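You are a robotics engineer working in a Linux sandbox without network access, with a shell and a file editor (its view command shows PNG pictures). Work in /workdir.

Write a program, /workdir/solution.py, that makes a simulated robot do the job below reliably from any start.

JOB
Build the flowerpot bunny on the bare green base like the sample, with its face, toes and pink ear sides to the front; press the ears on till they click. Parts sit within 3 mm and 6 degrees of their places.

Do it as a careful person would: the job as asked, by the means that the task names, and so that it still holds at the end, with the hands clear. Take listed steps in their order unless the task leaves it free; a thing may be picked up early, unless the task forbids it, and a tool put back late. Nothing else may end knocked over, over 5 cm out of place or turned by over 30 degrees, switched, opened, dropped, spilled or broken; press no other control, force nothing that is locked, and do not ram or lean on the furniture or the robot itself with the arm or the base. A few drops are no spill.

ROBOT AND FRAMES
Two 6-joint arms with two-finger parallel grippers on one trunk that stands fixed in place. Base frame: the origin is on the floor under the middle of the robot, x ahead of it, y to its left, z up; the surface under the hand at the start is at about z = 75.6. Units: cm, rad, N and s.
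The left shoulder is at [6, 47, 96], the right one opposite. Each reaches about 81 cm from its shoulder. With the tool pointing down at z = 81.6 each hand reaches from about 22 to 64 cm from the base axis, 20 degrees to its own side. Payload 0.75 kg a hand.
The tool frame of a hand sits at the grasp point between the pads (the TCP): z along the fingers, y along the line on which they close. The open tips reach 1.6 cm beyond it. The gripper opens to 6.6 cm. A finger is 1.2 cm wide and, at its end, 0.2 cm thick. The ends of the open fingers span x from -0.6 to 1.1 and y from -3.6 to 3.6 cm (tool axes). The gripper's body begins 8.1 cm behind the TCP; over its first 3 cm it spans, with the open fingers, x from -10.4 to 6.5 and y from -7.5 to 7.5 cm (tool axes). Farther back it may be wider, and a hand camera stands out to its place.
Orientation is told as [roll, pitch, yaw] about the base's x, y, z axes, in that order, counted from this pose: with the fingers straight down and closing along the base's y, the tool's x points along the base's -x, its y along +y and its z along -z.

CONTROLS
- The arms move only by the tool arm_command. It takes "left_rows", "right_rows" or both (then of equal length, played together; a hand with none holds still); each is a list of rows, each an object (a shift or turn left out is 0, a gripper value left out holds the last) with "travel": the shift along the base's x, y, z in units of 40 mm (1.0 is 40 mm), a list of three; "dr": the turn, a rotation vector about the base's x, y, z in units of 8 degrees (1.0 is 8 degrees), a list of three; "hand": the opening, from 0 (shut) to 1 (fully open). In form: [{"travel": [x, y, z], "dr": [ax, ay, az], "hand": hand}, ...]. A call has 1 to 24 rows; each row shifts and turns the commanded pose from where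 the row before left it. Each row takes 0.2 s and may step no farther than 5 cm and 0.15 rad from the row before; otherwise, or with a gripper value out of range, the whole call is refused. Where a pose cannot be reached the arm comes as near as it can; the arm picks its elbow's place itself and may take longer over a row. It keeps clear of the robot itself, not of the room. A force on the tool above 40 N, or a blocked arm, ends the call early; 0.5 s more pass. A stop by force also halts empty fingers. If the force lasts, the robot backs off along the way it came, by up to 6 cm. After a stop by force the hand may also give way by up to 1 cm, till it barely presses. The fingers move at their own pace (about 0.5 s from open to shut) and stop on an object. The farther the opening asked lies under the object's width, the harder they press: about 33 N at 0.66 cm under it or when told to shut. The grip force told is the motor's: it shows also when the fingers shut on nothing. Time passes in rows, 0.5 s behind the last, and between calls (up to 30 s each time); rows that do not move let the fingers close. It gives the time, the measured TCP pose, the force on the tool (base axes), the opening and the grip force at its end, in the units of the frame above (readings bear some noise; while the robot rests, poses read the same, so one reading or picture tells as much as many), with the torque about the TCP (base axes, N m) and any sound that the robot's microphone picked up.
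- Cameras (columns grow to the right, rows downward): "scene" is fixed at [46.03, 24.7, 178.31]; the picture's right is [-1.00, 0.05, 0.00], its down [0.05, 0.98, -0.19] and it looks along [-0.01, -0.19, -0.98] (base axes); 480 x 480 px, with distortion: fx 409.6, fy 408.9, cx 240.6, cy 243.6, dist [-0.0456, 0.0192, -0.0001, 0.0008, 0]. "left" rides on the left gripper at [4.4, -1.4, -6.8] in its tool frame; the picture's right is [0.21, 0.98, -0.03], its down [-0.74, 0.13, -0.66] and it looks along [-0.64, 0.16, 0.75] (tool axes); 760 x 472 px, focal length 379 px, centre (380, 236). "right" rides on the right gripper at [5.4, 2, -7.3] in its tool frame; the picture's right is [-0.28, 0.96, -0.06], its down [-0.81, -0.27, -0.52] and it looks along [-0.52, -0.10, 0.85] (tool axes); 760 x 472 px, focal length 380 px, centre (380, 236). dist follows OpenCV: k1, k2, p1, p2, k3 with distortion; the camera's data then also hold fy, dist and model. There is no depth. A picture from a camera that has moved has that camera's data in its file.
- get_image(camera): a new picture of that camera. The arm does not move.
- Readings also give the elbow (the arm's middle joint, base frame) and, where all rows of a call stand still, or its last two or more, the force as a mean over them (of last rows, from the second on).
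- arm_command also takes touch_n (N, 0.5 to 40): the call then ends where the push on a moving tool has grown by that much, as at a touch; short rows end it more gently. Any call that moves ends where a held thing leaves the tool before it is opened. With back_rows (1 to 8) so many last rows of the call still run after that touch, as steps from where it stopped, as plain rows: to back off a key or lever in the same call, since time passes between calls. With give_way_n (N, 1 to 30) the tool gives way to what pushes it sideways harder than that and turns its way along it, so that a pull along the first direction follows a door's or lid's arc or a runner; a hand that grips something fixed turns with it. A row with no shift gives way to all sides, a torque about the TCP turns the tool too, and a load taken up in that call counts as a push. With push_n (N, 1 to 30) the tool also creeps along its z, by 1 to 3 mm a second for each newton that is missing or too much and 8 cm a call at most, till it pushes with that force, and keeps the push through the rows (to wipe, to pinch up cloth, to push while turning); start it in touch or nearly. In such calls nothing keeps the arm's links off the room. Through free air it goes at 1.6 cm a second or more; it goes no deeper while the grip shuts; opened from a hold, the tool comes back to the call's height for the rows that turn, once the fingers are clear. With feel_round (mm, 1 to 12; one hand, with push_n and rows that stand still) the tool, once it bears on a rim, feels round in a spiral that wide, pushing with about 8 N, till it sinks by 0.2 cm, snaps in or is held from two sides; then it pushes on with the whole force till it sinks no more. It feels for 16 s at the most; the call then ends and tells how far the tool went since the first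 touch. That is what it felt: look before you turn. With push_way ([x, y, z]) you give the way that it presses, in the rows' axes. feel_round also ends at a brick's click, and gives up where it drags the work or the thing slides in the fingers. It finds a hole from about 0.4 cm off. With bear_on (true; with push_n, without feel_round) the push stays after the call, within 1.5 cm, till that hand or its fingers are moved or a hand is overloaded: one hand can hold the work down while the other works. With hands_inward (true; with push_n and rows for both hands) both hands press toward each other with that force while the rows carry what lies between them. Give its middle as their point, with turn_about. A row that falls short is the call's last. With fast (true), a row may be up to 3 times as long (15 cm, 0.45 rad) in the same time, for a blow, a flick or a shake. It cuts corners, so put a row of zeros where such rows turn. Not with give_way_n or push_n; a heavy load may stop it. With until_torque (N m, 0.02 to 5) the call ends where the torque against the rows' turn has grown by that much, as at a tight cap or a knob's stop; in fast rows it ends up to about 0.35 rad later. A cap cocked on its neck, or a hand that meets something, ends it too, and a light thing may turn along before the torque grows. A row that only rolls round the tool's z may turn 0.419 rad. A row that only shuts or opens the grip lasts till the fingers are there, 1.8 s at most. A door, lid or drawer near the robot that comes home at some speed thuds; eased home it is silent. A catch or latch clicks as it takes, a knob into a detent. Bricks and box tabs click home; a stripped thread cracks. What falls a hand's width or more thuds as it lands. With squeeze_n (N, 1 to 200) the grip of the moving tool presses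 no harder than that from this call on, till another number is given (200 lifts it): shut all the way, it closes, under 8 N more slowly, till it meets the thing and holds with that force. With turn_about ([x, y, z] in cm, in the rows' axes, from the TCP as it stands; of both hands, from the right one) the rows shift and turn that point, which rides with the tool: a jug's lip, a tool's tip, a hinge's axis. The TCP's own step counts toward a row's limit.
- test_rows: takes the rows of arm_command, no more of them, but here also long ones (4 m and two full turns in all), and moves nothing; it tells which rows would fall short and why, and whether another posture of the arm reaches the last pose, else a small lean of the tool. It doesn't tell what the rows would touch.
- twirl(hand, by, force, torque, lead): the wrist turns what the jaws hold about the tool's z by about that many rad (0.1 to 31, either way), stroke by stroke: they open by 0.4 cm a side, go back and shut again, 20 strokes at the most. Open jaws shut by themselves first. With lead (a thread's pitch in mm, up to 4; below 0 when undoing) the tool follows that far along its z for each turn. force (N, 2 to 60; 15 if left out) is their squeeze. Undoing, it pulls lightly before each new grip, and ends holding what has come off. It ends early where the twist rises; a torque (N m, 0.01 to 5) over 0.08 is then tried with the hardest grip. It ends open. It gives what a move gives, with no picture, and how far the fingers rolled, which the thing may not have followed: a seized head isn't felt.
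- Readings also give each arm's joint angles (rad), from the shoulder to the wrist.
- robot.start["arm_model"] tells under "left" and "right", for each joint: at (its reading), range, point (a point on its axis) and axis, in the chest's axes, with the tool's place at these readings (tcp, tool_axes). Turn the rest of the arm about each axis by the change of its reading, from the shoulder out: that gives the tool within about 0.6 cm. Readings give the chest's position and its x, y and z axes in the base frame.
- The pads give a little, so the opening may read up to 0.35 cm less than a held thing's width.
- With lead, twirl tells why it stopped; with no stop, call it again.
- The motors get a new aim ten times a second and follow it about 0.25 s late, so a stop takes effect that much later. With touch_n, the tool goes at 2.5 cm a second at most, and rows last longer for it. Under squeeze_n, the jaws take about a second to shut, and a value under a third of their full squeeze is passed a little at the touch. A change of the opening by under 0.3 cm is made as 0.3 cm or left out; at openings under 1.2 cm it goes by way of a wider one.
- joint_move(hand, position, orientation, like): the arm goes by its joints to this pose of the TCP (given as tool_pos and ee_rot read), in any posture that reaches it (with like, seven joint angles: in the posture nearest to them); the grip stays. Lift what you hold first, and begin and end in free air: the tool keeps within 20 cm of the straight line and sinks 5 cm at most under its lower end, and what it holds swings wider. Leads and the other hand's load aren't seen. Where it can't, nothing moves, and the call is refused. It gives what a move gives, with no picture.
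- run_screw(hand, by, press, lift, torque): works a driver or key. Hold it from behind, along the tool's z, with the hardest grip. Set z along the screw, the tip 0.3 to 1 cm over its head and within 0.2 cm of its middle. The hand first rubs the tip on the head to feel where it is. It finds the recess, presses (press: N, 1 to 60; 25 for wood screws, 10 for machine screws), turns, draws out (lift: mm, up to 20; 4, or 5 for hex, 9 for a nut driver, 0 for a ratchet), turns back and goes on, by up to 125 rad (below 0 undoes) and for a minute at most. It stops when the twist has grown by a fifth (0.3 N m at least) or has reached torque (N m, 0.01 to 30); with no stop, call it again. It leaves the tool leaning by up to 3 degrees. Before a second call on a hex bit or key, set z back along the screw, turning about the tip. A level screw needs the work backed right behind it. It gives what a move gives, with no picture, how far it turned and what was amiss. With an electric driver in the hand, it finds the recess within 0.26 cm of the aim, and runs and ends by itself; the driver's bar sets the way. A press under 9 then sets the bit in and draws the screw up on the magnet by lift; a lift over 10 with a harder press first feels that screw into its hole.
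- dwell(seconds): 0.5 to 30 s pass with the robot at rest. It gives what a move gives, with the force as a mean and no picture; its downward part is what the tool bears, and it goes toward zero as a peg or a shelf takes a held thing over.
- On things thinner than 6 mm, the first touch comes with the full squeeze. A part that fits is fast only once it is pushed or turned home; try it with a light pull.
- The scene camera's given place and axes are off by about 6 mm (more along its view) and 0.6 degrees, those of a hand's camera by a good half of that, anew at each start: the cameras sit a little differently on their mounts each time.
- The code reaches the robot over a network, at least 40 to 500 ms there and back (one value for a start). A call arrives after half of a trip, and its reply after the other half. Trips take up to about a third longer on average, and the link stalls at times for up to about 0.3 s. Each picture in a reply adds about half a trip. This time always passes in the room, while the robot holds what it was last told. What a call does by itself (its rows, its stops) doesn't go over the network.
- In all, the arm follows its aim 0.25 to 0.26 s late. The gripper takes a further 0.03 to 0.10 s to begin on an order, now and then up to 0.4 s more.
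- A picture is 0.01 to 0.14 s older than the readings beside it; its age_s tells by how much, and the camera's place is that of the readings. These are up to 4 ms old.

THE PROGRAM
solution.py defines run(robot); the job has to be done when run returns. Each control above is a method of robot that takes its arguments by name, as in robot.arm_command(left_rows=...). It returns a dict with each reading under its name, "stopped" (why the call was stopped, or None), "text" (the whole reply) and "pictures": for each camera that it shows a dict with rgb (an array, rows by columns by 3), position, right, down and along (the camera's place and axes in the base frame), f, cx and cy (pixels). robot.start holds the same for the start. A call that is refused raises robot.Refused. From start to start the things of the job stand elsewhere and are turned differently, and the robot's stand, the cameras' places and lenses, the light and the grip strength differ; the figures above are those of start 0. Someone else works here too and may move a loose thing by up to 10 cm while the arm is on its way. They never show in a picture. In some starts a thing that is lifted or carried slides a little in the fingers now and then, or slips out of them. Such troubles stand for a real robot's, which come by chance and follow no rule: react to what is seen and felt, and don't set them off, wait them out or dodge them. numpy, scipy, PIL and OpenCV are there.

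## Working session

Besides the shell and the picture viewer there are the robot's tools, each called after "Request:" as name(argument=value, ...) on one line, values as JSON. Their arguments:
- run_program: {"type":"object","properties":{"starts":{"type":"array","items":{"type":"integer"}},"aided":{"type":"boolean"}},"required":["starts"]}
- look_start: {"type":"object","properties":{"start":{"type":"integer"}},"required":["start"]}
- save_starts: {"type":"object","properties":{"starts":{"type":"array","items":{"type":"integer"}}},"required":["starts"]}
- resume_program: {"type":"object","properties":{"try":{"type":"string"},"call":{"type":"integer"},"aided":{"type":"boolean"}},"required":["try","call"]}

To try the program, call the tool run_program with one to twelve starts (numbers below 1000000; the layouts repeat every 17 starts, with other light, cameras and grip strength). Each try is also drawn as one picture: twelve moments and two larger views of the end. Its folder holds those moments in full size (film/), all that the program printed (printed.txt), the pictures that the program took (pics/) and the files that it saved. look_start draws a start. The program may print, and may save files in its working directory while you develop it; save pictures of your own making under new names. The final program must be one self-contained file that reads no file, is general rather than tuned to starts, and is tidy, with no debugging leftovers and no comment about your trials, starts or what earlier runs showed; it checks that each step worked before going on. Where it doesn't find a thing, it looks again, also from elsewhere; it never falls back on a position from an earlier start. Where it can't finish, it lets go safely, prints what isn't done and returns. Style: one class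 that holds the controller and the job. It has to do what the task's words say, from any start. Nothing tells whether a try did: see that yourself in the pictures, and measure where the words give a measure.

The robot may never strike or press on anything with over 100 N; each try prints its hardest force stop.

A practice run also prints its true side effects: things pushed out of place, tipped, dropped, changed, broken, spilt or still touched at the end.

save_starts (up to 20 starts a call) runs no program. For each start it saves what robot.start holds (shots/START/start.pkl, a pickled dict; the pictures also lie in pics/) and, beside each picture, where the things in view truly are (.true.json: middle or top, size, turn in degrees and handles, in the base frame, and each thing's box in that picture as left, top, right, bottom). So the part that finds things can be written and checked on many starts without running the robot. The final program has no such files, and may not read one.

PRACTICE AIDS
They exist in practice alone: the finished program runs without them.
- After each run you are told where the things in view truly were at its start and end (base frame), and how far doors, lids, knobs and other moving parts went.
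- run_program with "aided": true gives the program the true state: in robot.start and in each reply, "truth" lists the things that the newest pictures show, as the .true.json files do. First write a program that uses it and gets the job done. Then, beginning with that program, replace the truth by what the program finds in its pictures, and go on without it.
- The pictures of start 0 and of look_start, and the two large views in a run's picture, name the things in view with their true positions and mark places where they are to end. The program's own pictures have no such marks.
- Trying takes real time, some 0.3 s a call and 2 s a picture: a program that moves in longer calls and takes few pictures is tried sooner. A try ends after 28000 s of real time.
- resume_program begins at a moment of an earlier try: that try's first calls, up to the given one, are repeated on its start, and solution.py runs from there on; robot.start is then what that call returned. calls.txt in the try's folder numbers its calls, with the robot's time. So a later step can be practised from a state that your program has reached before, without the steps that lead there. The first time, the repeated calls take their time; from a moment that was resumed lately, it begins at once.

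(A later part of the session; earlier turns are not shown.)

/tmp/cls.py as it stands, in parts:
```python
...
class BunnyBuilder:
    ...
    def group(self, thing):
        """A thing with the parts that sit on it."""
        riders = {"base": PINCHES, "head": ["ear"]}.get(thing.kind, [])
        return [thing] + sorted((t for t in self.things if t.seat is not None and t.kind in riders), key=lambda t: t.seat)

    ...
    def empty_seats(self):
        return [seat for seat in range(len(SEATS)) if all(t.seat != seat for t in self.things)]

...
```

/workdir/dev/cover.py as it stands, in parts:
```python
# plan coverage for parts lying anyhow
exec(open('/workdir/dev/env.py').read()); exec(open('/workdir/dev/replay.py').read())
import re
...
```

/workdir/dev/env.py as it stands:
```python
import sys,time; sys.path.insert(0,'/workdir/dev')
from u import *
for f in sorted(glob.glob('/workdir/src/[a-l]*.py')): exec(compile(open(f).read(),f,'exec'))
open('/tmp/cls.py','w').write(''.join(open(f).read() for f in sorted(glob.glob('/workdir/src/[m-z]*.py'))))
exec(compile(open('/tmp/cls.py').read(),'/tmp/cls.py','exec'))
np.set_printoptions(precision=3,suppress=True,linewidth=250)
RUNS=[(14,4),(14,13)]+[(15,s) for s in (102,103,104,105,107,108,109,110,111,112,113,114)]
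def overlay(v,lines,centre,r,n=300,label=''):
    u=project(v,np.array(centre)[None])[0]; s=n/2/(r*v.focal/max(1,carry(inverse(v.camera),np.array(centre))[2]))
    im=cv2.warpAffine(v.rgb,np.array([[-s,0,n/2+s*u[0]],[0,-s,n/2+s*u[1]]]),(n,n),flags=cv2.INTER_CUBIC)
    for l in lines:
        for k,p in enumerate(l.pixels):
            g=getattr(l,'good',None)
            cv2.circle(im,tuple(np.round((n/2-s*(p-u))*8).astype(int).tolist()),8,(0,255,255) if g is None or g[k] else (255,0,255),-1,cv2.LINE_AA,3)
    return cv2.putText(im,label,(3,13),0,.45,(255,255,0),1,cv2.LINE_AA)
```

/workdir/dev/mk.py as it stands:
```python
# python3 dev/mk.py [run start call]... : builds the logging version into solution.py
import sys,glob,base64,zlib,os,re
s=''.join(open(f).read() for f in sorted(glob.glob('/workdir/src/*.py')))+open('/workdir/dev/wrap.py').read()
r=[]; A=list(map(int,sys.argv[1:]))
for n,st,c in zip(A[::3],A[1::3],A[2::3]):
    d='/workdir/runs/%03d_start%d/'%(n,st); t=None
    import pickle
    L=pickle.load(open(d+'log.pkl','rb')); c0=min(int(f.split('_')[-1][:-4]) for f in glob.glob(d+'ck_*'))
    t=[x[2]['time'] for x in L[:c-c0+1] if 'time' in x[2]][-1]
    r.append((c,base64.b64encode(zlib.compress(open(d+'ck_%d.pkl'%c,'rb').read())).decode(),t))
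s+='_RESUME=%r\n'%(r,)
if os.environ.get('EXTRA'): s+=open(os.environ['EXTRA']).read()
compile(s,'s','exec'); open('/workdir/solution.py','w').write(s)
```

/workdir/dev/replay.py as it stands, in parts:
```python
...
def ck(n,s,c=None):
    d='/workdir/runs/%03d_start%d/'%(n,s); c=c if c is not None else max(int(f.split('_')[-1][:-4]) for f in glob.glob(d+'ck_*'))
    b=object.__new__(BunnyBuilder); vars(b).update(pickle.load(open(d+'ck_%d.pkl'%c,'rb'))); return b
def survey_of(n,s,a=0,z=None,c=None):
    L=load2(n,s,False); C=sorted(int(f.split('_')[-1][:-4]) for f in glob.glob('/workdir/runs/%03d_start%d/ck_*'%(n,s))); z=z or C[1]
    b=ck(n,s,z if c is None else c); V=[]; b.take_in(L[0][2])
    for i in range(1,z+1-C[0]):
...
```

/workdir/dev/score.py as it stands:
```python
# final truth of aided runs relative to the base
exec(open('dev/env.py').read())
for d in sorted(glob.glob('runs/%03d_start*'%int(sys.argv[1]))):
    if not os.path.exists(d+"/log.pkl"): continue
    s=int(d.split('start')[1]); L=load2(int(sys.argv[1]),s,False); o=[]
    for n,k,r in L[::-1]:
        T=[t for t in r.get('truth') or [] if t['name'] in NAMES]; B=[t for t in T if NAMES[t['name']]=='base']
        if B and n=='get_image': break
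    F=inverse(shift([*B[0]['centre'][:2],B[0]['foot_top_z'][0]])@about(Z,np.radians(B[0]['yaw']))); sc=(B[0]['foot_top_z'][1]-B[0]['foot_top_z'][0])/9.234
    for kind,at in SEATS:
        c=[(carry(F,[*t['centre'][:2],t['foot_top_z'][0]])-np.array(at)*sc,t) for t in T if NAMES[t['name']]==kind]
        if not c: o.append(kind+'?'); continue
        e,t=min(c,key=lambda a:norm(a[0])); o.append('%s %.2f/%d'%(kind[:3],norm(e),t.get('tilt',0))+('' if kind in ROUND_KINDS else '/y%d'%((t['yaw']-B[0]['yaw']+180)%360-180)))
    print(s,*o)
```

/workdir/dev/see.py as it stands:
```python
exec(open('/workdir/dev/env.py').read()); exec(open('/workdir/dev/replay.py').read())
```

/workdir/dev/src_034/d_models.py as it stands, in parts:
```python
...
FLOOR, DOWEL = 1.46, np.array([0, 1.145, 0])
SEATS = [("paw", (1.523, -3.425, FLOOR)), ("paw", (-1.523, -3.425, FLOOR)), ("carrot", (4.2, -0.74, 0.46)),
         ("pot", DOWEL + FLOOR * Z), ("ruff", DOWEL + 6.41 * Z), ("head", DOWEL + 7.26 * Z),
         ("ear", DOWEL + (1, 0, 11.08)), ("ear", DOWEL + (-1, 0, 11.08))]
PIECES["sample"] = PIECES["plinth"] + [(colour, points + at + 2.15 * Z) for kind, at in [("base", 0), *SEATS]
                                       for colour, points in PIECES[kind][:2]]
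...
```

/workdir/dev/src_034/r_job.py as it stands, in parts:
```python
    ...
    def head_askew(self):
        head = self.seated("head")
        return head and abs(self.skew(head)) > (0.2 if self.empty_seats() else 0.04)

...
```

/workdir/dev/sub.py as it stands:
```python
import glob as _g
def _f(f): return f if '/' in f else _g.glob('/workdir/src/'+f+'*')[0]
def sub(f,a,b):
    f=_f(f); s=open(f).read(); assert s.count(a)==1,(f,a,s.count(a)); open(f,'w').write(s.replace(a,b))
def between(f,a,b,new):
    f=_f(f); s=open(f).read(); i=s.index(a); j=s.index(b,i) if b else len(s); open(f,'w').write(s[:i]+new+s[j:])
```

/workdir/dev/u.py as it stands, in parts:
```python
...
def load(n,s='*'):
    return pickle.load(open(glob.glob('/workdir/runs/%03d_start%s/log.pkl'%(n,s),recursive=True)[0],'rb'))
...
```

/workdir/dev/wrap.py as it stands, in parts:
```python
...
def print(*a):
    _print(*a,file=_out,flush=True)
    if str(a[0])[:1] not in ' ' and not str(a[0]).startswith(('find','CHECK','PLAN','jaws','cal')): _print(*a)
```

```bash
cd /workdir && for x in "034_start167 419" "027_start147 390" "027_start153 242" "026_start141 541" "026_start140 271"; do set -- $x; echo == $x; awk -v c=$2 '/PLAN/{p=$0} {a[NR]=$0} $1+0>=c && $1 ~ /^[0-9]+$/ && !d {print p; for(i=NR-7;i<=NR;i++) print a[i]; d=1}' runs/$1/out.txt | cut -c1-130; done
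```

```text
== 034_start167 419
PLAN in seat head 3.1 0.3
  front 0 0
  creep 1 0.12
  414 confirm base support [0.32] all 0.46 moved [ 0.01 -0.02 -0.  ] [-0.1 -0.   0.2]
  front 0 0
  creep 2 0.11
  at [ 0.04 -0.03 -0.04]
  width 4.79 5.048395356595602
  420 seated head support [0.68, 0.42] all 0.47 moved [-0.09 -0.04  0.07] [ 1.4 -0.4 -0.1]
== 027_start147 390
PLAN 3 pot left 3.62
  381 sight pot support [0.49, 0.54] all 0.53 moved [ 0.01 -0.    0.  ] [-0.   0.2 -0. ]
  offset [ 0.06 -0.02  3.85] [ 0.06 -0.04  3.88] [0.2 0.1 0.1]
  creep 2 0.09
  down [-0.05  0.08 -0.64] [3.4, -3.3, -4.5]
  BEAR 0 [0. 0. 0.] [0.031 0.041 0.011] [3.4, -3.3, -2.0]
  home [0.24 0.1  0.01] [3.4, -3.3, -2.0]
  released pot 6.09
  391 seated pot support [0.61, 0.4] all 0.54 moved [ 0.23  0.   -0.02] [ 0.   0.1 -0.6]
== 027_start153 242
PLAN 3 pot right 1.38
  233 sight pot support [0.31, 0.44] all 0.47 moved [ 0.  0. -0.] [-0.1  0.  -0.2]
  offset [ 0.06 -0.04  3.89] [0.07 0.   3.9 ] [0.  0.1 0.4]
  creep 2 0.08
  down [ 0.05 -0.03 -0.7 ] [8.1, 11.8, -3.5]
  BEAR 0 [0. 0. 0.] [0.01 0.01 0.02] [3.0, 3.5, -0.7]
  home [0.14 0.07 0.01] [3.0, 3.5, -0.7]
  released base 6.58
  243 seated pot support [0.32, 0.3] all 0.41 moved [-0.02  0.11 -0.05] [-0.2  0.6  0.6]
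== 026_start141 541
PLAN 3 pot right 2.25
  532 held pot support [0.52, 0.59] all 0.55 moved [ 0.    0.   -0.01] [-0.2  0.1  0.1]
  532 sight pot support [0.52, 0.57] all 0.60 moved [-0.   -0.    0.01] [-0.  -0.1  0.1]
  offset [ 0.02 -0.06  3.55] [ 0.03 -0.05  3.52] [ 0.   0.1 -0.6]
  creep 3 0.03
  down [ 0.06  0.05 -0.56] [6.6, 6.2, -3.6]
  home [ 0.18 -0.05 -0.01] [7.5, 7.4, -3.2]
  released base 6.6
  542 seated pot support [0.4, 0.53] all 0.57 moved [0.16 0.05 0.02] [0.6 0.1 1.1]
== 026_start140 271
PLAN 3 pot right 5.23
  263 held pot support [0.24, 0.56] all 0.31 moved [-0.01  0.   -0.02] [ 0.3 -0.3  0.2]
  263 sight pot support [0.24, 0.5] all 0.48 moved [-0.    0.01 -0.01] [0.4 0.1 0.4]
  offset [ 0.01 -0.13  3.49] [-0.13 -0.11  3.58] [-0.4 -0.  -1.6]
  creep 2 0.05
  down [ 0.17  0.07 -0.66] [6.2, 5.9, -3.8]
  home [0.2  0.05 0.09] [-0.8, -0.7, 5.9]
  released pot 6.57
  272 seated pot support [0.38, 0.41] all 0.53 moved [ 0.17 -0.04  0.01] [ 0.1 -0.3  2.7]
```

```bash
cd /workdir && cat > /tmp/e13.py <<'EOF'
exec(open('/workdir/dev/sub.py').read())
between('d_','SEATS = [','PIECES["sample"]','''# The parts' places on the base, in the order of the work; the carrot, which is easily knocked askew, comes last.
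SEATS = [("paw", (1.523, -3.425, FLOOR)), ("paw", (-1.523, -3.425, FLOOR)), ("pot", DOWEL + FLOOR * Z),
         ("ruff", DOWEL + 6.41 * Z), ("head", DOWEL + 7.26 * Z), ("ear", DOWEL + (1, 0, 11.08)),
         ("ear", DOWEL + (-1, 0, 11.08)), ("carrot", (4.2, -0.74, 0.46))]
''')
sub('r_','(0.2 if self.empty_seats() else 0.04)','(0.04 if len(self.group(head)) == 3 else 0.2)')
sub('/workdir/dev/replay.py',"vars(b).update(pickle.load(open(d+'ck_%d.pkl'%c,'rb'))); return b","""vars(b).update(pickle.load(open(d+'ck_%d.pkl'%c,'rb')))
    M={2:7,3:2,4:3,5:4,6:5,7:6}
    for t in b.things*(n<=34): t.seat=M.get(t.seat,t.seat); t.goal=M.get(getattr(t,'goal',None),getattr(t,'goal',None))
    return b""")
EOF
python3 /tmp/e13.py; python3 dev/mk.py; cp -r src dev/src_035
```

```text
(no output)
```

Request:
run_program(starts=[166,171,178,179,180,181,182,183,184,185,188,191], aided=true)

```text
start 166: the program ran to its end; ended at 1275 s after 672 calls; force stops 0; side effects: none; picture: runs/035_start166/film.png
truly, at the start (base frame, cm): green plaster base middle [54.8, 4.8, 81.7], turned -62.0 degrees; wooden bunny paw middle [44.3, 9.6, 77.5], turned 38.0 degrees; wooden bunny paw middle [48.4, 32.3, 77.5], turned -126.0 degrees; flowered clay pot middle [51.5, 24.4, 79.4], turned -104.0 degrees; blue pleated ruff middle [48.1, -22.3, 77.2], turned -47.0 degrees; wooden bunny head middle [44.8, 20.9, 79.2], turned -10.0 degrees; wooden carrot ornament middle [57.3, -10.2, 77.5], turned -163.0 degrees; wooden bunny ear middle [47.4, -4.6, 81.4], turned 93.0 degrees; wooden bunny ear middle [48.7, -10.3, 81.4], turned 6.0 degrees; drying peg holder middle [49.5, -8.2, 77.9], turned -74.0 degrees; sample flowerpot bunny middle [62.8, -23.2, 86.8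], turned -85.0 degrees
truly, at the end (base frame, cm): green plaster base middle [55.2, 4.9, 81.7], turned -62.0 degrees; wooden bunny paw middle [51.2, 4.6, 79.1], turned -62.0 degrees; wooden bunny paw middle [52.7, 1.8, 79.1], turned -62.0 degrees; flowered clay pot middle [56.2, 5.4, 81.0], turned 32.0 degrees; blue pleated ruff middle [56.3, 5.5, 84.1], turned 44.0 degrees; wooden bunny head middle [56.3, 5.5, 87.0], turned -64.0 degrees; wooden carrot ornament middle [56.5, 0.6, 80.5], turned 116.0 degrees; wooden bunny ear middle [55.8, 6.4, 91.6], turned -62.0 degrees; wooden bunny ear middle [56.7, 4.5, 91.6], turned -62.0 degrees; sample flowerpot bunny middle [62.8, -23.2, 86.8], turned -85.0 degrees; drying peg holder middle [49.5, -8.2, 77.9], turned -74.0 degrees
truly, parts that move: soap pump plunger slides from 0 (shut) to 12 (open) mm: -0 at the start, -0 to -0 on the way, -0 at the end; ink pad lid turns from 0 (shut) to 180 (open) degrees: 180 at the start, 180 to 180 on the way, 180 at the end
Setback: the paw is not where it was
FOUND paw 0.67 [45.9  3.2 78.3] [-0.01 -0.    1.  ]
Setback: the ruff does not sit in its place
FOUND ruff 0.61 [61.2 11.6 78.4] [-0.01 -0.    1.  ]
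The bunny is built.
wall 1563 cpu 156

start 171: the program ran to its end; ended at 866 s after 520 calls; force stops 0; side effects: none; picture: runs/035_start171/film.png
truly, at the start (base frame, cm): green plaster base middle [54.4, 1.7, 79.9], turned -99.0 degrees; wooden bunny paw middle [45.8, 11.7, 75.9], turned -82.0 degrees; wooden bunny paw middle [50.7, 20.5, 75.9], turned 127.0 degrees; flowered clay pot middle [63.2, 12.1, 77.7], turned -63.0 degrees; blue pleated ruff middle [59.2, 27.8, 75.6], turned -30.0 degrees; wooden bunny head middle [40.8, -1.6, 77.5], turned -141.0 degrees; wooden carrot ornament middle [58.9, -11.7, 75.8], turned 86.0 degrees; wooden bunny ear middle [50.0, -9.1, 79.6], turned 29.0 degrees; wooden bunny ear middle [48.7, -13.7, 79.6], turned -169.0 degrees; drying peg holder middle [49.6, -14.2, 76.3], turned -105.0 degrees; sample flowerpot bunny middle [52.7, -32.1, 84.8], turned -91.0 degrees
truly, at the end (base frame, cm): green plaster base middle [55.0, 1.5, 79.9], turned -102.0 degrees; wooden bunny paw middle [51.3, 0.7, 77.4], turned -103.0 degrees; wooden bunny paw middle [51.9, 3.8, 77.4], turned -102.0 degrees; flowered clay pot middle [56.1, 1.3, 79.2], turned -75.0 degrees; blue pleated ruff middle [56.1, 1.3, 82.2], turned -18.0 degrees; wooden bunny head middle [56.1, 1.3, 85.0], turned -103.0 degrees; wooden carrot ornament middle [53.3, -2.5, 78.7], turned -176.0 degrees; wooden bunny ear middle [56.4, 2.3, 89.4], turned -104.0 degrees; wooden bunny ear middle [55.9, 0.3, 89.4], turned -104.0 degrees; sample flowerpot bunny middle [52.7, -32.1, 84.8], turned -91.0 degrees; rubber stamp middle [63.9, -29.0, 77.5], turned -89.0 degrees; drying peg holder middle [49.6, -14.2, 76.3], turned -105.0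 degrees
truly, parts that move: soap pump plunger slides from 0 (shut) to 12 (open) mm: -0 at the start, -0 to -0 on the way, -0 at the end; ink pad lid turns from 0 (shut) to 180 (open) degrees: 180 at the start, 180 to 180 on the way, 180 at the end
Setback: the paw is not where it was
FOUND paw 0.56 [46.2 18.2 76. ] [ 0. -0.  1.]
The bunny is built.
wall 1290 cpu 145

start 178: the program ran to its end; ended at 739 s after 451 calls; force stops 0; side effects: none; picture: runs/035_start178/film.png
truly, at the start (base frame, cm): green plaster base middle [46.2, 5.1, 80.9], turned -87.0 degrees; wooden bunny paw middle [32.0, 30.6, 76.9], turned -70.0 degrees; wooden bunny paw middle [44.4, -8.0, 76.9], turned -129.0 degrees; flowered clay pot middle [42.4, 15.1, 78.7], turned -13.0 degrees; blue pleated ruff middle [35.0, 2.1, 76.7], turned -52.0 degrees; wooden bunny head middle [35.0, 10.4, 78.5], turned 127.0 degrees; wooden carrot ornament middle [33.1, -8.8, 76.9], turned 13.0 degrees; wooden bunny ear middle [38.3, -9.5, 80.6], turned -16.0 degrees; wooden bunny ear middle [39.0, -13.9, 80.6], turned -123.0 degrees; drying peg holder middle [39.9, -13.2, 77.3], turned -82.0 degrees; sample flowerpot bunny middle [49.4, -28.3, 85.7], turned -85.0 degrees; wooden gift tag middle [57.8, 0.9, 76.4], turned -24.0 degrees; rubber stamp middle [59.8, -23.4, 77.6], turned -119.0 degrees; soap pump middle [64.7, 13.4, 77.7], turned 97.0 degrees; ink pad middle [66.6, -11.2, 77.0], turned -103.0 degrees
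truly, at the end (base frame, cm): green plaster base middle [46.8, 5.0, 80.9], turned -91.0 degrees; wooden bunny paw middle [43.3, 3.5, 78.5], turned -91.0 degrees; wooden bunny paw middle [43.4, 6.6, 78.5], turned -91.0 degrees; flowered clay pot middle [48.0, 5.0, 80.2], turned 140.0 degrees; blue pleated ruff middle [47.9, 5.0, 83.2], turned -1.0 degrees; wooden bunny head middle [47.9, 5.0, 85.9], turned -90.0 degrees; wooden carrot ornament middle [45.9, 0.8, 79.8], turned 104.0 degrees; wooden bunny ear middle [47.9, 4.0, 90.3], turned -92.0 degrees; wooden bunny ear middle [47.9, 6.1, 90.3], turned -91.0 degrees; sample flowerpot bunny middle [49.4, -28.3, 85.7], turned -85.0 degrees; rubber stamp middle [59.8, -23.4, 77.6], turned -119.0 degrees; drying peg holder middle [39.9, -13.2, 77.3], turned -82.0 degrees; wooden plaque middle [71.2, -28.2, 76.6], turned 98.0 degrees
truly, parts that move: soap pump plunger slides from 0 (shut) to 12 (open) mm: -0 at the start, -0 to -0 on the way, -0 at the end; ink pad lid turns from 0 (shut) to 180 (open) degrees: 180 at the start, 180 to 180 on the way, 180 at the end
The bunny is built.
wall 1192 cpu 143

start 179: the program ran to its end; ended at 779 s after 454 calls; force stops 0; side effects: none; picture: runs/035_start179/film.png
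truly, at the start (base frame, cm): green plaster base middle [48.0, -4.0, 80.6], turned -89.0 degrees; wooden bunny paw middle [42.1, 21.5, 76.8], turned 105.0 degrees; wooden bunny paw middle [35.6, 14.0, 76.8], turned 114.0 degrees; flowered clay pot middle [55.9, 13.6, 78.5], turned 95.0 degrees; blue pleated ruff middle [48.8, 5.9, 76.5], turned 179.0 degrees; wooden bunny head middle [36.2, 5.1, 78.3], turned 71.0 degrees; wooden carrot ornament middle [36.4, -12.7, 76.7], turned 122.0 degrees; wooden bunny ear middle [47.2, -15.5, 80.3], turned -71.0 degrees; wooden bunny ear middle [46.4, -19.8, 80.3], turned -36.0 degrees; drying peg holder middle [45.7, -20.1, 77.2], turned -95.0 degrees; sample flowerpot bunny middle [53.7, -36.0, 85.3], turned -90.0 degrees; wooden gift tag middle [62.9, -8.9, 76.2], turned 10.0 degrees; ink pad middle [64.9, -17.9, 76.9], turned -82.0 degrees; rubber stamp middle [63.1, -31.3, 77.3], turned -89.0 degrees
truly, at the end (base frame, cm): green plaster base middle [48.4, -4.2, 80.6], turned -91.0 degrees; wooden bunny paw middle [45.0, -5.6, 78.3], turned -91.0 degrees; wooden bunny paw middle [45.0, -2.7, 78.3], turned -91.0 degrees; flowered clay pot middle [49.5, -4.1, 80.0], turned 141.0 degrees; blue pleated ruff middle [49.5, -4.1, 82.8], turned -119.0 degrees; wooden bunny head middle [49.5, -4.1, 85.4], turned -91.0 degrees; wooden carrot ornament middle [47.6, -8.2, 79.5], turned 75.0 degrees; wooden bunny ear middle [49.5, -3.2, 89.7], turned -93.0 degrees; wooden bunny ear middle [49.5, -5.1, 89.7], turned -91.0 degrees; sample flowerpot bunny middle [53.7, -36.0, 85.3], turned -90.0 degrees; drying peg holder middle [45.6, -20.1, 77.2], turned -95.0 degrees; rubber stamp middle [63.1, -31.3, 77.3], turned -89.0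 degrees; wooden plaque middle [72.7, -35.7, 76.5], turned -82.0 degrees; ink pad middle [64.9, -17.9, 76.9], turned -82.0 degrees
truly, parts that move: soap pump plunger slides from 0 (shut) to 12 (open) mm: -0 at the start, -0 to -0 on the way, -0 at the end; ink pad lid turns from 0 (shut) to 180 (open) degrees: 180 at the start, 180 to 180 on the way, 180 at the end
The bunny is built.
wall 1241 cpu 146

start 180: the program ran to its end; ended at 858 s after 478 calls; force stops 0; side effects: none; picture: runs/035_start180/film.png
truly, at the start (base frame, cm): green plaster base middle [44.1, -14.0, 81.0], turned -174.0 degrees; wooden bunny paw middle [28.8, 9.5, 76.9], turned -143.0 degrees; wooden bunny paw middle [42.2, 22.5, 76.9], turned 39.0 degrees; flowered clay pot middle [43.9, 13.2, 78.8], turned 16.0 degrees; blue pleated ruff middle [33.9, 11.9, 76.7], turned 27.0 degrees; wooden bunny head middle [40.0, 0.1, 78.6], turned -129.0 degrees; wooden carrot ornament middle [33.4, -0.5, 76.9], turned -29.0 degrees; wooden bunny ear middle [33.1, -9.7, 80.7], turned -175.0 degrees; wooden bunny ear middle [35.2, -16.1, 80.7], turned -114.0 degrees; drying peg holder middle [34.2, -15.3, 77.3], turned -86.0 degrees; sample flowerpot bunny middle [43.4, -38.3, 86.0], turned -91.0 degrees; wooden gift tag middle [55.4, -13.3, 76.4], turned 2.0 degrees; ink pad middle [54.8, -23.8, 77.0], turned -93.0 degrees; rubber stamp middle [53.3, -34.2, 77.6], turned -89.0 degrees; soap pump middle [60.5, 0.8, 77.7], turned 89.0 degrees; ink pad lid middle [61.9, -24.2, 76.5], turned to 180.0 degrees (shut 0.0, open 180.0)
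truly, at the end (base frame, cm): green plaster base middle [44.2, -13.9, 81.0], turned -174.0 degrees; wooden bunny paw middle [42.3, -10.6, 78.5], turned -174.0 degrees; wooden bunny paw middle [45.5, -10.2, 78.5], turned -174.0 degrees; flowered clay pot middle [44.4, -15.1, 80.4], turned -131.0 degrees; blue pleated ruff middle [44.3, -15.1, 83.4], turned -74.0 degrees; wooden bunny head middle [44.3, -15.1, 86.2], turned -172.0 degrees; wooden carrot ornament middle [39.8, -13.5, 79.9], turned 124.0 degrees; wooden bunny ear middle [43.3, -15.3, 90.7], turned -170.0 degrees; wooden bunny ear middle [45.4, -15.0, 90.7], turned -173.0 degrees; sample flowerpot bunny middle [43.4, -38.3, 86.0], turned -91.0 degrees; rubber stamp middle [53.3, -34.2, 77.6], turned -89.0 degrees; soap pump plunger middle [75.3, -37.2, 94.3], slid to -0.0 (shut 0.0, open 1.2); wooden plaque middle [61.4, -41.2, 76.6], turned -90.0 degrees; soap pump middle [76.1, -37.4, 85.1], turned -108.0 degrees; ink pad middle [54.8, -23.8, 77.0], turned -93.0 degrees; measuring cup middle [69.3, -35.2, 78.4], turned -93.0 degrees
truly, parts that move: ink pad lid turns from 0 (shut) to 180 (open) degrees: 180 at the start, 180 to 180 on the way, 180 at the end; soap pump plunger slides from 0 (shut) to 12 (open) mm: -0 at the start, -0 to -0 on the way, -0 at the end
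The bunny is built.
wall 1293 cpu 158

start 181: the program ran to its end; ended at 645 s after 412 calls; force stops 0; side effects: none; picture: runs/035_start181/film.png
truly, at the start (base frame, cm): green plaster base middle [50.4, 2.0, 79.9], turned -87.0 degrees; wooden bunny paw middle [38.3, 3.4, 75.8], turned -25.0 degrees; wooden bunny paw middle [55.8, 19.7, 75.8], turned -173.0 degrees; flowered clay pot middle [56.3, 13.3, 77.6], turned -63.0 degrees; blue pleated ruff middle [45.8, 36.5, 75.5], turned 178.0 degrees; wooden bunny head middle [41.9, 20.5, 77.4], turned 87.0 degrees; wooden carrot ornament middle [57.3, -16.7, 75.8], turned -13.0 degrees; wooden bunny ear middle [46.2, -11.5, 79.6], turned -64.0 degrees; wooden bunny ear middle [45.3, -14.6, 79.6], turned -157.0 degrees; drying peg holder middle [44.5, -15.8, 76.2], turned -96.0 degrees; sample flowerpot bunny middle [53.8, -29.4, 84.9], turned -82.0 degrees; rubber stamp middle [63.7, -24.2, 76.4], turned -67.0 degrees; wooden gift tag middle [66.0, -2.6, 75.2], turned 9.0 degrees; ink pad middle [70.1, -11.9, 75.9], turned -129.0 degrees
truly, at the end (base frame, cm): green plaster base middle [50.8, 2.0, 79.9], turned -88.0 degrees; wooden bunny paw middle [47.2, 3.4, 77.4], turned -88.0 degrees; wooden bunny paw middle [47.3, 0.3, 77.4], turned -89.0 degrees; flowered clay pot middle [52.0, 2.0, 79.2], turned -78.0 degrees; blue pleated ruff middle [52.1, 2.0, 82.3], turned -102.0 degrees; wooden bunny head middle [52.0, 2.0, 85.1], turned -90.0 degrees; wooden carrot ornament middle [50.2, -2.4, 78.7], turned 80.0 degrees; wooden bunny ear middle [52.0, 3.1, 89.6], turned -89.0 degrees; wooden bunny ear middle [52.0, 1.0, 89.6], turned -89.0 degrees; sample flowerpot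 bunny middle [53.8, -29.4, 84.9], turned -82.0 degrees; rubber stamp middle [63.7, -24.2, 76.4], turned -67.0 degrees; drying peg holder middle [44.5, -15.8, 76.2], turned -96.0 degrees
truly, parts that move: soap pump plunger slides from 0 (shut) to 12 (open) mm: -0 at the start, -0 to -0 on the way, -0 at the end; ink pad lid turns from 0 (shut) to 180 (open) degrees: 180 at the start, 180 to 180 on the way, 180 at the end
The bunny is built.
wall 1106 cpu 134

start 182: the program ran to its end; ended at 1026 s after 607 calls; force stops 0; side effects: none; picture: runs/035_start182/film.png
truly, at the start (base frame, cm): green plaster base middle [51.0, 12.2, 81.2], turned 89.0 degrees; wooden bunny paw middle [49.9, 31.8, 77.3], turned -90.0 degrees; wooden bunny paw middle [57.0, -5.2, 77.3], turned -3.0 degrees; flowered clay pot middle [38.2, 38.7, 79.1], turned 26.0 degrees; blue pleated ruff middle [43.4, 20.1, 77.0], turned -138.0 degrees; wooden bunny head middle [53.0, 23.6, 78.9], turned 24.0 degrees; wooden carrot ornament middle [45.1, -20.5, 77.2], turned 15.0 degrees; wooden bunny ear middle [42.5, -6.1, 80.9], turned -97.0 degrees; wooden bunny ear middle [45.8, -8.0, 80.9], turned 122.0 degrees; drying peg holder middle [45.5, -9.5, 77.7], turned -48.0 degrees; sample flowerpot bunny middle [56.0, -22.0, 86.1], turned -81.0 degrees; wooden gift tag middle [65.6, 5.3, 76.7], turned -173.0 degrees; soap pump middle [68.8, 20.0, 78.1], turned 99.0 degrees; rubber stamp middle [67.6, -15.8, 77.9], turned -79.0 degrees; small paintbrush middle [72.4, 10.8, 76.9], turned -9.0 degrees; soap pump plunger middle [77.9, 21.3, 78.0], slid to -0.0 (shut 0.0, open 1.2)
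truly, at the end (base frame, cm): green plaster base middle [51.0, 12.0, 81.2], turned 91.0 degrees; wooden bunny paw middle [54.4, 13.6, 78.8], turned 91.0 degrees; wooden bunny paw middle [54.4, 10.5, 78.8], turned 92.0 degrees; flowered clay pot middle [49.8, 11.9, 80.6], turned -48.0 degrees; blue pleated ruff middle [49.8, 12.0, 83.5], turned 10.0 degrees; wooden bunny head middle [49.8, 11.9, 86.2], turned 92.0 degrees; wooden carrot ornament middle [51.7, 16.2, 80.1], turned 31.0 degrees; wooden bunny ear middle [49.8, 12.9, 90.6], turned 91.0 degrees; wooden bunny ear middle [49.9, 10.9, 90.6], turned 94.0 degrees; sample flowerpot bunny middle [56.0, -22.0, 86.1], turned -81.0 degrees; drying peg holder middle [45.5, -9.5, 77.7], turned -47.0 degrees
truly, parts that move: soap pump plunger slides from 0 (shut) to 12 (open) mm: -0 at the start, -0 to -0 on the way, -0 at the end; ink pad lid turns from 0 (shut) to 180 (open) degrees: 180 at the start, 180 to 180 on the way, 180 at the end
Setback: something is in the right hand's way
The bunny is built.
wall 1459 cpu 156

start 183: the program ran to its end; ended at 810 s after 472 calls; force stops 0; side effects: none; picture: runs/035_start183/film.png
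truly, at the start (base frame, cm): green plaster base middle [54.8, 4.8, 81.7], turned -62.0 degrees; wooden bunny paw middle [44.3, 9.6, 77.5], turned 38.0 degrees; wooden bunny paw middle [48.4, 32.3, 77.5], turned -126.0 degrees; flowered clay pot middle [51.5, 24.4, 79.4], turned -104.0 degrees; blue pleated ruff middle [48.1, -22.3, 77.2], turned -47.0 degrees; wooden bunny head middle [44.8, 20.9, 79.2], turned -10.0 degrees; wooden carrot ornament middle [57.3, -10.2, 77.5], turned -163.0 degrees; wooden bunny ear middle [47.4, -4.6, 81.4], turned 93.0 degrees; wooden bunny ear middle [48.7, -10.3, 81.4], turned 6.0 degrees; drying peg holder middle [49.5, -8.2, 77.9], turned -74.0 degrees; sample flowerpot bunny middle [62.8, -23.2, 86.8], turned -85.0 degrees
truly, at the end (base frame, cm): green plaster base middle [55.4, 4.6, 81.7], turned -63.0 degrees; wooden bunny paw middle [52.9, 1.6, 79.1], turned -63.0 degrees; wooden bunny paw middle [51.4, 4.5, 79.1], turned -64.0 degrees; flowered clay pot middle [56.5, 5.2, 81.0], turned -24.0 degrees; blue pleated ruff middle [56.5, 5.2, 84.1], turned -85.0 degrees; wooden bunny head middle [56.5, 5.2, 87.0], turned -62.0 degrees; wooden carrot ornament middle [56.7, 0.3, 80.5], turned 131.0 degrees; wooden bunny ear middle [56.0, 6.1, 91.6], turned -62.0 degrees; wooden bunny ear middle [57.0, 4.3, 91.6], turned -62.0 degrees; sample flowerpot bunny middle [62.8, -23.2, 86.8], turned -85.0 degrees; drying peg holder middle [49.5, -8.2, 77.9], turned -74.0 degrees
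truly, parts that move: soap pump plunger slides from 0 (shut) to 12 (open) mm: -0 at the start, -0 to -0 on the way, -0 at the end; ink pad lid turns from 0 (shut) to 180 (open) degrees: 180 at the start, 180 to 180 on the way, 180 at the end
The bunny is built.
wall 1233 cpu 129

start 184: the program ran to its end; ended at 758 s after 521 calls; force stops 0; side effects: none; picture: runs/035_start184/film.png
truly, at the start (base frame, cm): 
truly, at the end (base frame, cm): 
truly, parts that move: soap pump plunger slides from 0 (shut) to 12 (open) mm: -0 at the start, -0 to -0 on the way, -0 at the end; ink pad lid turns from 0 (shut) to 180 (open) degrees: 180 at the start, 180 to 180 on the way, 180 at the end
The bunny is built.
wall 1258 cpu 145

start 185: the program ran to its end; ended at 943 s after 506 calls; force stops 1, the hardest at 40 N; side effects: none; picture: runs/035_start185/film.png
truly, at the start (base frame, cm): green plaster base middle [46.4, 3.3, 81.6], turned -72.0 degrees; wooden bunny paw middle [40.4, 37.7, 77.6], turned 29.0 degrees; wooden bunny paw middle [56.1, -1.5, 77.6], turned 156.0 degrees; flowered clay pot middle [53.3, 23.7, 79.4], turned 58.0 degrees; blue pleated ruff middle [47.6, 16.3, 77.3], turned 36.0 degrees; wooden bunny head middle [39.7, 24.5, 79.2], turned -164.0 degrees; wooden carrot ornament middle [56.5, -13.6, 77.5], turned 61.0 degrees; wooden bunny ear middle [43.2, -9.9, 81.3], turned 21.0 degrees; wooden bunny ear middle [42.4, -12.6, 81.3], turned -175.0 degrees; drying peg holder middle [42.4, -12.6, 78.0], turned -110.0 degrees; sample flowerpot bunny middle [55.1, -24.5, 86.6], turned -82.0 degrees; rubber stamp middle [64.9, -18.0, 78.2], turned -79.0 degrees; wooden gift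 tag middle [63.3, 3.0, 77.0], turned 12.0 degrees; ink pad middle [67.6, -7.2, 77.6], turned -109.0 degrees
truly, at the end (base frame, cm): green plaster base middle [46.5, 3.2, 81.6], turned -71.0 degrees; wooden bunny paw middle [43.7, 0.5, 79.1], turned -71.0 degrees; wooden bunny paw middle [42.7, 3.5, 79.1], turned -70.0 degrees; flowered clay pot middle [47.7, 3.5, 81.0], turned 34.0 degrees; blue pleated ruff middle [47.7, 3.6, 84.0], turned 135.0 degrees; wooden bunny head middle [47.7, 3.6, 86.8], turned -72.0 degrees; wooden carrot ornament middle [47.2, -1.2, 80.5], turned -162.0 degrees; wooden bunny ear middle [47.3, 4.6, 91.2], turned -70.0 degrees; wooden bunny ear middle [48.0, 2.6, 91.2], turned -73.0 degrees; sample flowerpot bunny middle [55.1, -24.5, 86.6], turned -82.0 degrees; drying peg holder middle [42.3, -12.8, 78.0], turned -111.0 degrees; rubber stamp middle [64.9, -18.0, 78.2], turned -79.0 degrees
truly, parts that move: soap pump plunger slides from 0 (shut) to 12 (open) mm: -0 at the start, -0 to -0 on the way, -0 at the end; ink pad lid turns from 0 (shut) to 180 (open) degrees: 180 at the start, 180 to 180 on the way, 180 at the end
The bunny is built.
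wall 1343 cpu 144

start 188: the program ran to its end; ended at 950 s after 567 calls; force stops 0; side effects: none; picture: runs/035_start188/film.png
truly, at the start (base frame, cm): green plaster base middle [54.4, 1.7, 79.9], turned -99.0 degrees; wooden bunny paw middle [45.8, 11.7, 75.9], turned -82.0 degrees; wooden bunny paw middle [50.7, 20.5, 75.9], turned 127.0 degrees; flowered clay pot middle [63.2, 12.1, 77.7], turned -63.0 degrees; blue pleated ruff middle [59.2, 27.8, 75.6], turned -30.0 degrees; wooden bunny head middle [40.8, -1.6, 77.5], turned -141.0 degrees; wooden carrot ornament middle [58.9, -11.7, 75.8], turned 86.0 degrees; wooden bunny ear middle [50.0, -9.1, 79.6], turned 29.0 degrees; wooden bunny ear middle [48.7, -13.7, 79.6], turned -169.0 degrees; drying peg holder middle [49.6, -14.2, 76.3], turned -105.0 degrees; sample flowerpot bunny middle [52.7, -32.1, 84.8], turned -91.0 degrees
truly, at the end (base frame, cm): green plaster base middle [54.7, 1.7, 79.9], turned -100.0 degrees; wooden bunny paw middle [51.0, 0.8, 77.4], turned -100.0 degrees; wooden bunny paw middle [51.6, 3.9, 77.4], turned -100.0 degrees; flowered clay pot middle [55.8, 1.5, 79.2], turned -55.0 degrees; blue pleated ruff middle [55.8, 1.5, 82.2], turned -73.0 degrees; wooden bunny head middle [55.9, 1.5, 85.0], turned -100.0 degrees; wooden carrot ornament middle [53.2, -2.3, 78.7], turned 113.0 degrees; wooden bunny ear middle [56.0, 2.6, 89.4], turned -102.0 degrees; wooden bunny ear middle [55.7, 0.5, 89.4], turned -101.0 degrees; sample flowerpot bunny middle [52.7, -32.1, 84.8], turned -91.0 degrees; rubber stamp middle [63.9, -29.0, 77.5], turned -89.0 degrees; drying peg holder middle [49.6, -14.2, 76.3], turned -105.0 degrees
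truly, parts that move: soap pump plunger slides from 0 (shut) to 12 (open) mm: -0 at the start, -0 to -0 on the way, -0 at the end; ink pad lid turns from 0 (shut) to 180 (open) degrees: 180 at the start, 180 to 180 on the way, 180 at the end
Setback: the ruff is not where it was
FOUND ruff 0.65 [66.1 25.7 75.8] [-0. -0.  1.]
The bunny is built.
wall 1356 cpu 154

start 191: the program ran to its end; ended at 809 s after 468 calls; force stops 0; side effects: none; picture: runs/035_start191/film.png
truly, at the start (base frame, cm): green plaster base middle [51.6, -9.1, 80.3], turned -125.0 degrees; wooden bunny paw middle [44.9, -2.5, 76.4], turned -32.0 degrees; wooden bunny paw middle [42.6, -11.3, 76.4], turned -180.0 degrees; flowered clay pot middle [58.0, -1.2, 78.1], turned -100.0 degrees; blue pleated ruff middle [63.3, 12.4, 76.1], turned -166.0 degrees; wooden bunny head middle [46.8, 15.6, 77.9], turned 129.0 degrees; wooden carrot ornament middle [49.3, -32.2, 76.3], turned 123.0 degrees; wooden bunny ear middle [45.1, -20.3, 80.0], turned 106.0 degrees; wooden bunny ear middle [46.5, -25.5, 80.0], turned 99.0 degrees; drying peg holder middle [47.6, -24.8, 76.7], turned -75.0 degrees; sample flowerpot bunny middle [48.5, -41.2, 85.1], turned -103.0 degrees
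truly, at the end (base frame, cm): green plaster base middle [51.8, -9.1, 80.3], turned -123.0 degrees; wooden bunny paw middle [48.1, -8.6, 77.9], turned -123.0 degrees; wooden bunny paw middle [49.8, -5.9, 77.9], turned -123.0 degrees; flowered clay pot middle [52.8, -9.7, 79.7], turned -152.0 degrees; blue pleated ruff middle [52.8, -9.7, 82.6], turned 54.0 degrees; wooden bunny head middle [52.8, -9.8, 85.3], turned -122.0 degrees; wooden carrot ornament middle [48.9, -12.3, 79.2], turned -17.0 degrees; wooden bunny ear middle [53.3, -8.9, 89.7], turned -123.0 degrees; wooden bunny ear middle [52.2, -10.6, 89.7], turned -123.0 degrees; sample flowerpot bunny middle [48.5, -41.2, 85.1], turned -103.0 degrees; drying peg holder middle [47.6, -24.8, 76.7], turned -75.0 degrees; rubber stamp middle [60.3, -41.8, 77.0], turned -109.0 degrees; ink pad middle [64.0, -27.4, 76.5], turned -99.0 degrees; soap pump plunger middle [83.3, -42.9, 93.7], slid to -0.0 (shut 0.0, open 1.2); wooden plaque middle [69.1, -45.4, 76.0], turned -96.0 degrees; ink pad lid middle [71.8, -28.6, 76.0], turned to 180.0 degrees (shut 0.0, open 180.0)
truly, parts that move: soap pump plunger slides from 0 (shut) to 12 (open) mm: -0 at the start, -0 to -0 on the way, -0 at the end; ink pad lid turns from 0 (shut) to 180 (open) degrees: 180 at the start, 180 to 180 on the way, 180 at the end
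The bunny is built.
wall 1232 cpu 145
```

```bash
cd /workdir && python3 dev/score.py 35; grep -B26 -A3 "ruff does not sit" runs/035_start166/out.txt | cut -c1-150;  grep -B12 -A3 "something is in" runs/035_start182/out.txt | cut -c1-150; cat > dev/stops.py <<'EOF'
import pickle,sys,glob
for d in sorted(glob.glob('/workdir/runs/%03d_start*/log.pkl'%int(sys.argv[1]))):
    L=pickle.load(open(d,'rb'))
    for i,x in enumerate(L):
        if x[2].get('stopped'): print(d[14:26],i,x[2]['stopped'],str(x[1])[:100])
    F=max((sum(v*v for v in x[2].get(a+'_contact_force',[0]))**.5,i) for i,x in enumerate(L) for a in ('left','right')); print(d[14:26],'max force %.0f at %d'%F)
EOF
python3 dev/stops.py 35
```

```text
166 paw 0.08/0/y0 paw 0.06/0/y0 pot 0.11/0 ruf 0.11/180 hea 0.10/0/y-2 ear 0.16/0/y0 ear 0.14/0/y0 car 0.10/0
171 paw 0.12/0/y-1 paw 0.11/0/y0 pot 0.12/0 ruf 0.13/0 hea 0.15/0/y-1 ear 0.12/0/y-2 ear 0.11/0/y-2 car 0.09/0
178 paw 0.13/0/y0 paw 0.13/0/y0 pot 0.14/0 ruf 0.07/0 hea 0.10/0/y1 ear 0.15/0/y-1 ear 0.19/0/y0 car 0.09/1
179 paw 0.09/0/y0 paw 0.12/0/y0 pot 0.14/0 ruf 0.13/0 hea 0.12/0/y0 ear 0.09/0/y0 ear 0.06/0/y-2 car 0.10/0
180 paw 0.12/0/y0 paw 0.13/0/y0 pot 0.11/0 ruf 0.05/0 hea 0.06/0/y2 ear 0.13/0/y4 ear 0.09/0/y1 car 0.10/0
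181 paw 0.08/0/y-1 paw 0.10/0/y0 pot 0.09/0 ruf 0.12/0 hea 0.07/0/y-2 ear 0.08/0/y-1 ear 0.10/0/y-1 car 0.03/0
182 paw 0.04/0/y0 paw 0.09/0/y1 pot 0.10/0 ruf 0.07/0 hea 0.09/0/y1 ear 0.10/0/y0 ear 0.09/0/y3 car 0.08/0
183 paw 0.10/0/y0 paw 0.12/0/y-1 pot 0.07/0 ruf 0.11/0 hea 0.11/0/y1 ear 0.17/0/y1 ear 0.14/0/y1 car 0.04/0
184 paw 0.05/0/y-1 paw 0.08/0/y0 pot 0.12/0 ruf 0.07/0 hea 0.10/0/y1 ear 0.15/0/y-1 ear 0.17/0/y-1 car 0.12/0
185 paw 0.11/0/y0 paw 0.12/0/y1 pot 0.14/0 ruf 0.08/0 hea 0.09/0/y-1 ear 0.04/0/y-2 ear 0.04/0/y1 car 0.03/0
188 paw 0.11/0/y0 paw 0.15/0/y0 pot 0.11/0 ruf 0.12/0 hea 0.14/0/y0 ear 0.10/0/y-1 ear 0.14/0/y-2 car 0.13/0
191 paw 0.16/0/y0 paw 0.15/0/y0 pot 0.14/0 ruf 0.15/0 hea 0.12/0/y1 ear 0.14/0/y0 ear 0.14/0/y0 car 0.07/0
  creep 1 0.04
  at [-0.05 -0.07 -0.04]
  width 5.05 5.068244350489111
  283 held ruff support [0.4] all 0.40 moved [-0.02  0.    0.01] [ 0.1 -0.  -0.2]
  viewpoint 2.58 dist 19 dip 64 front 0.00
  travel left cost 1.5 4 [0.26 0.88 1.12 1.38 1.18 1.98]
  286 confirm base support [0.56] all 0.45 moved [-0.09 -0.04  0.01] [-0.   0.2  0.4]
  front 0 0
  travel right cost 1.1 4 [ 0.89  0.92  0.81 -0.54  0.65  0.74]
  288 held ruff support [0.53] all 0.53 moved [ 0.  0. -0.] [0.1 0.  0. ]
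  creep 1 0.04
  291 held ruff support [0.5, 0.54] all 0.53 moved [ 0.    0.   -0.01] [-0.1 -0.1 -0. ]
  291 sight ruff support [0.49, 0.51] all 0.53 moved [ 0.01  0.01 -0.03] [-0.1  0.  -0. ]
  offset [0.03 0.02 4.44] [-0.02  0.06  4.49] [ 0.1 -0.1  0. ]
  front 0 0
  creep 2 0.18
  295 held ruff support [0.5, 0.59] all 0.54 moved [ 0.   -0.    0.01] [-0.   0.  -0.1]
  295 sight ruff support [0.48, 0.56] all 0.51 moved [ 0.  0. -0.] [ 0.2 -0.1  0.3]
  offset [-0.14 -0.01  3.24] [-0.15  0.    3.18] [-0.   0.7 -0.3]
  creep 3 0.04
  down [ 0.04 -0.02 -0.48] [-1.3, -2.2, -1.4]
  BEAR 0 [0. 0. 0.] [0.132 0.411 0.808] [1.0, 2.2, 1.1]
  home [0.93 0.88 3.04] [1.0, 2.2, 1.1]
  released base 6.31
  306 seated ruff support [0.11, 0.0] all 0.41 moved [-0.16  0.04  0.02] [ 0.8 -1.1 -0.7]
  sits ruff 0.11 [-0.17 -0.07  0.02  0.01 -0.02] twist 104.1
Setback: the ruff does not sit in its place
CHECKPOINT 306 t 605.2
  released ruff 6.59
  released base 6.59
  home [ 0.01 -0.14 -0.11] [3.4, -3.7, 0.1]
  released head 6.26
  298 seated head support [0.56, 0.52] all 0.60 moved [-0.04 -0.13 -0.05] [-0.1  0.2  0.3]
  sits head 0.58 [ 0.02 -0.   -0.04 -0.    0.  ] twist -1.4
CHECKPOINT 298 t 532.3
PLAN 5 ear right 1.74
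  travel right cost 1.6 4 [ 0.64  0.76  1.03  0.36  1.32 -1.56]
  301 confirm ear support [0.67] all 0.67 moved [-0.01 -0.05  0.01] [-0.6 -0.1  1.3]
  front 0.0 0.0
  creep 2 0.11
  305 confirm ear support [0.68] all 0.68 moved [-0.03  0.06 -0.08] [0.1 0.1 1.8]
  front 0.0 0.0
Setback: something is in the right hand's way
CHECKPOINT 308 t 554.6
  released head 6.54
  released ear 3.29
035_start166 max force 17 at 254
035_start171 max force 22 at 353
035_start178 max force 21 at 372
035_start179 max force 25 at 377
035_start180 max force 16 at 373
035_start181 max force 15 at 270
035_start182 max force 20 at 505
035_start183 max force 21 at 395
035_start184 max force 18 at 416
035_start185 154 stopped in row 1 (left hand): the force on the tool passed its limit at 40 N (the readings are from after the stop); the commanded pose is now the measured one {'left_rows': [{'hand': 0.42272727272727273}, {}]}
035_start185 max force 21 at 333
035_start188 max force 20 at 471
035_start191 max force 21 at 396
```

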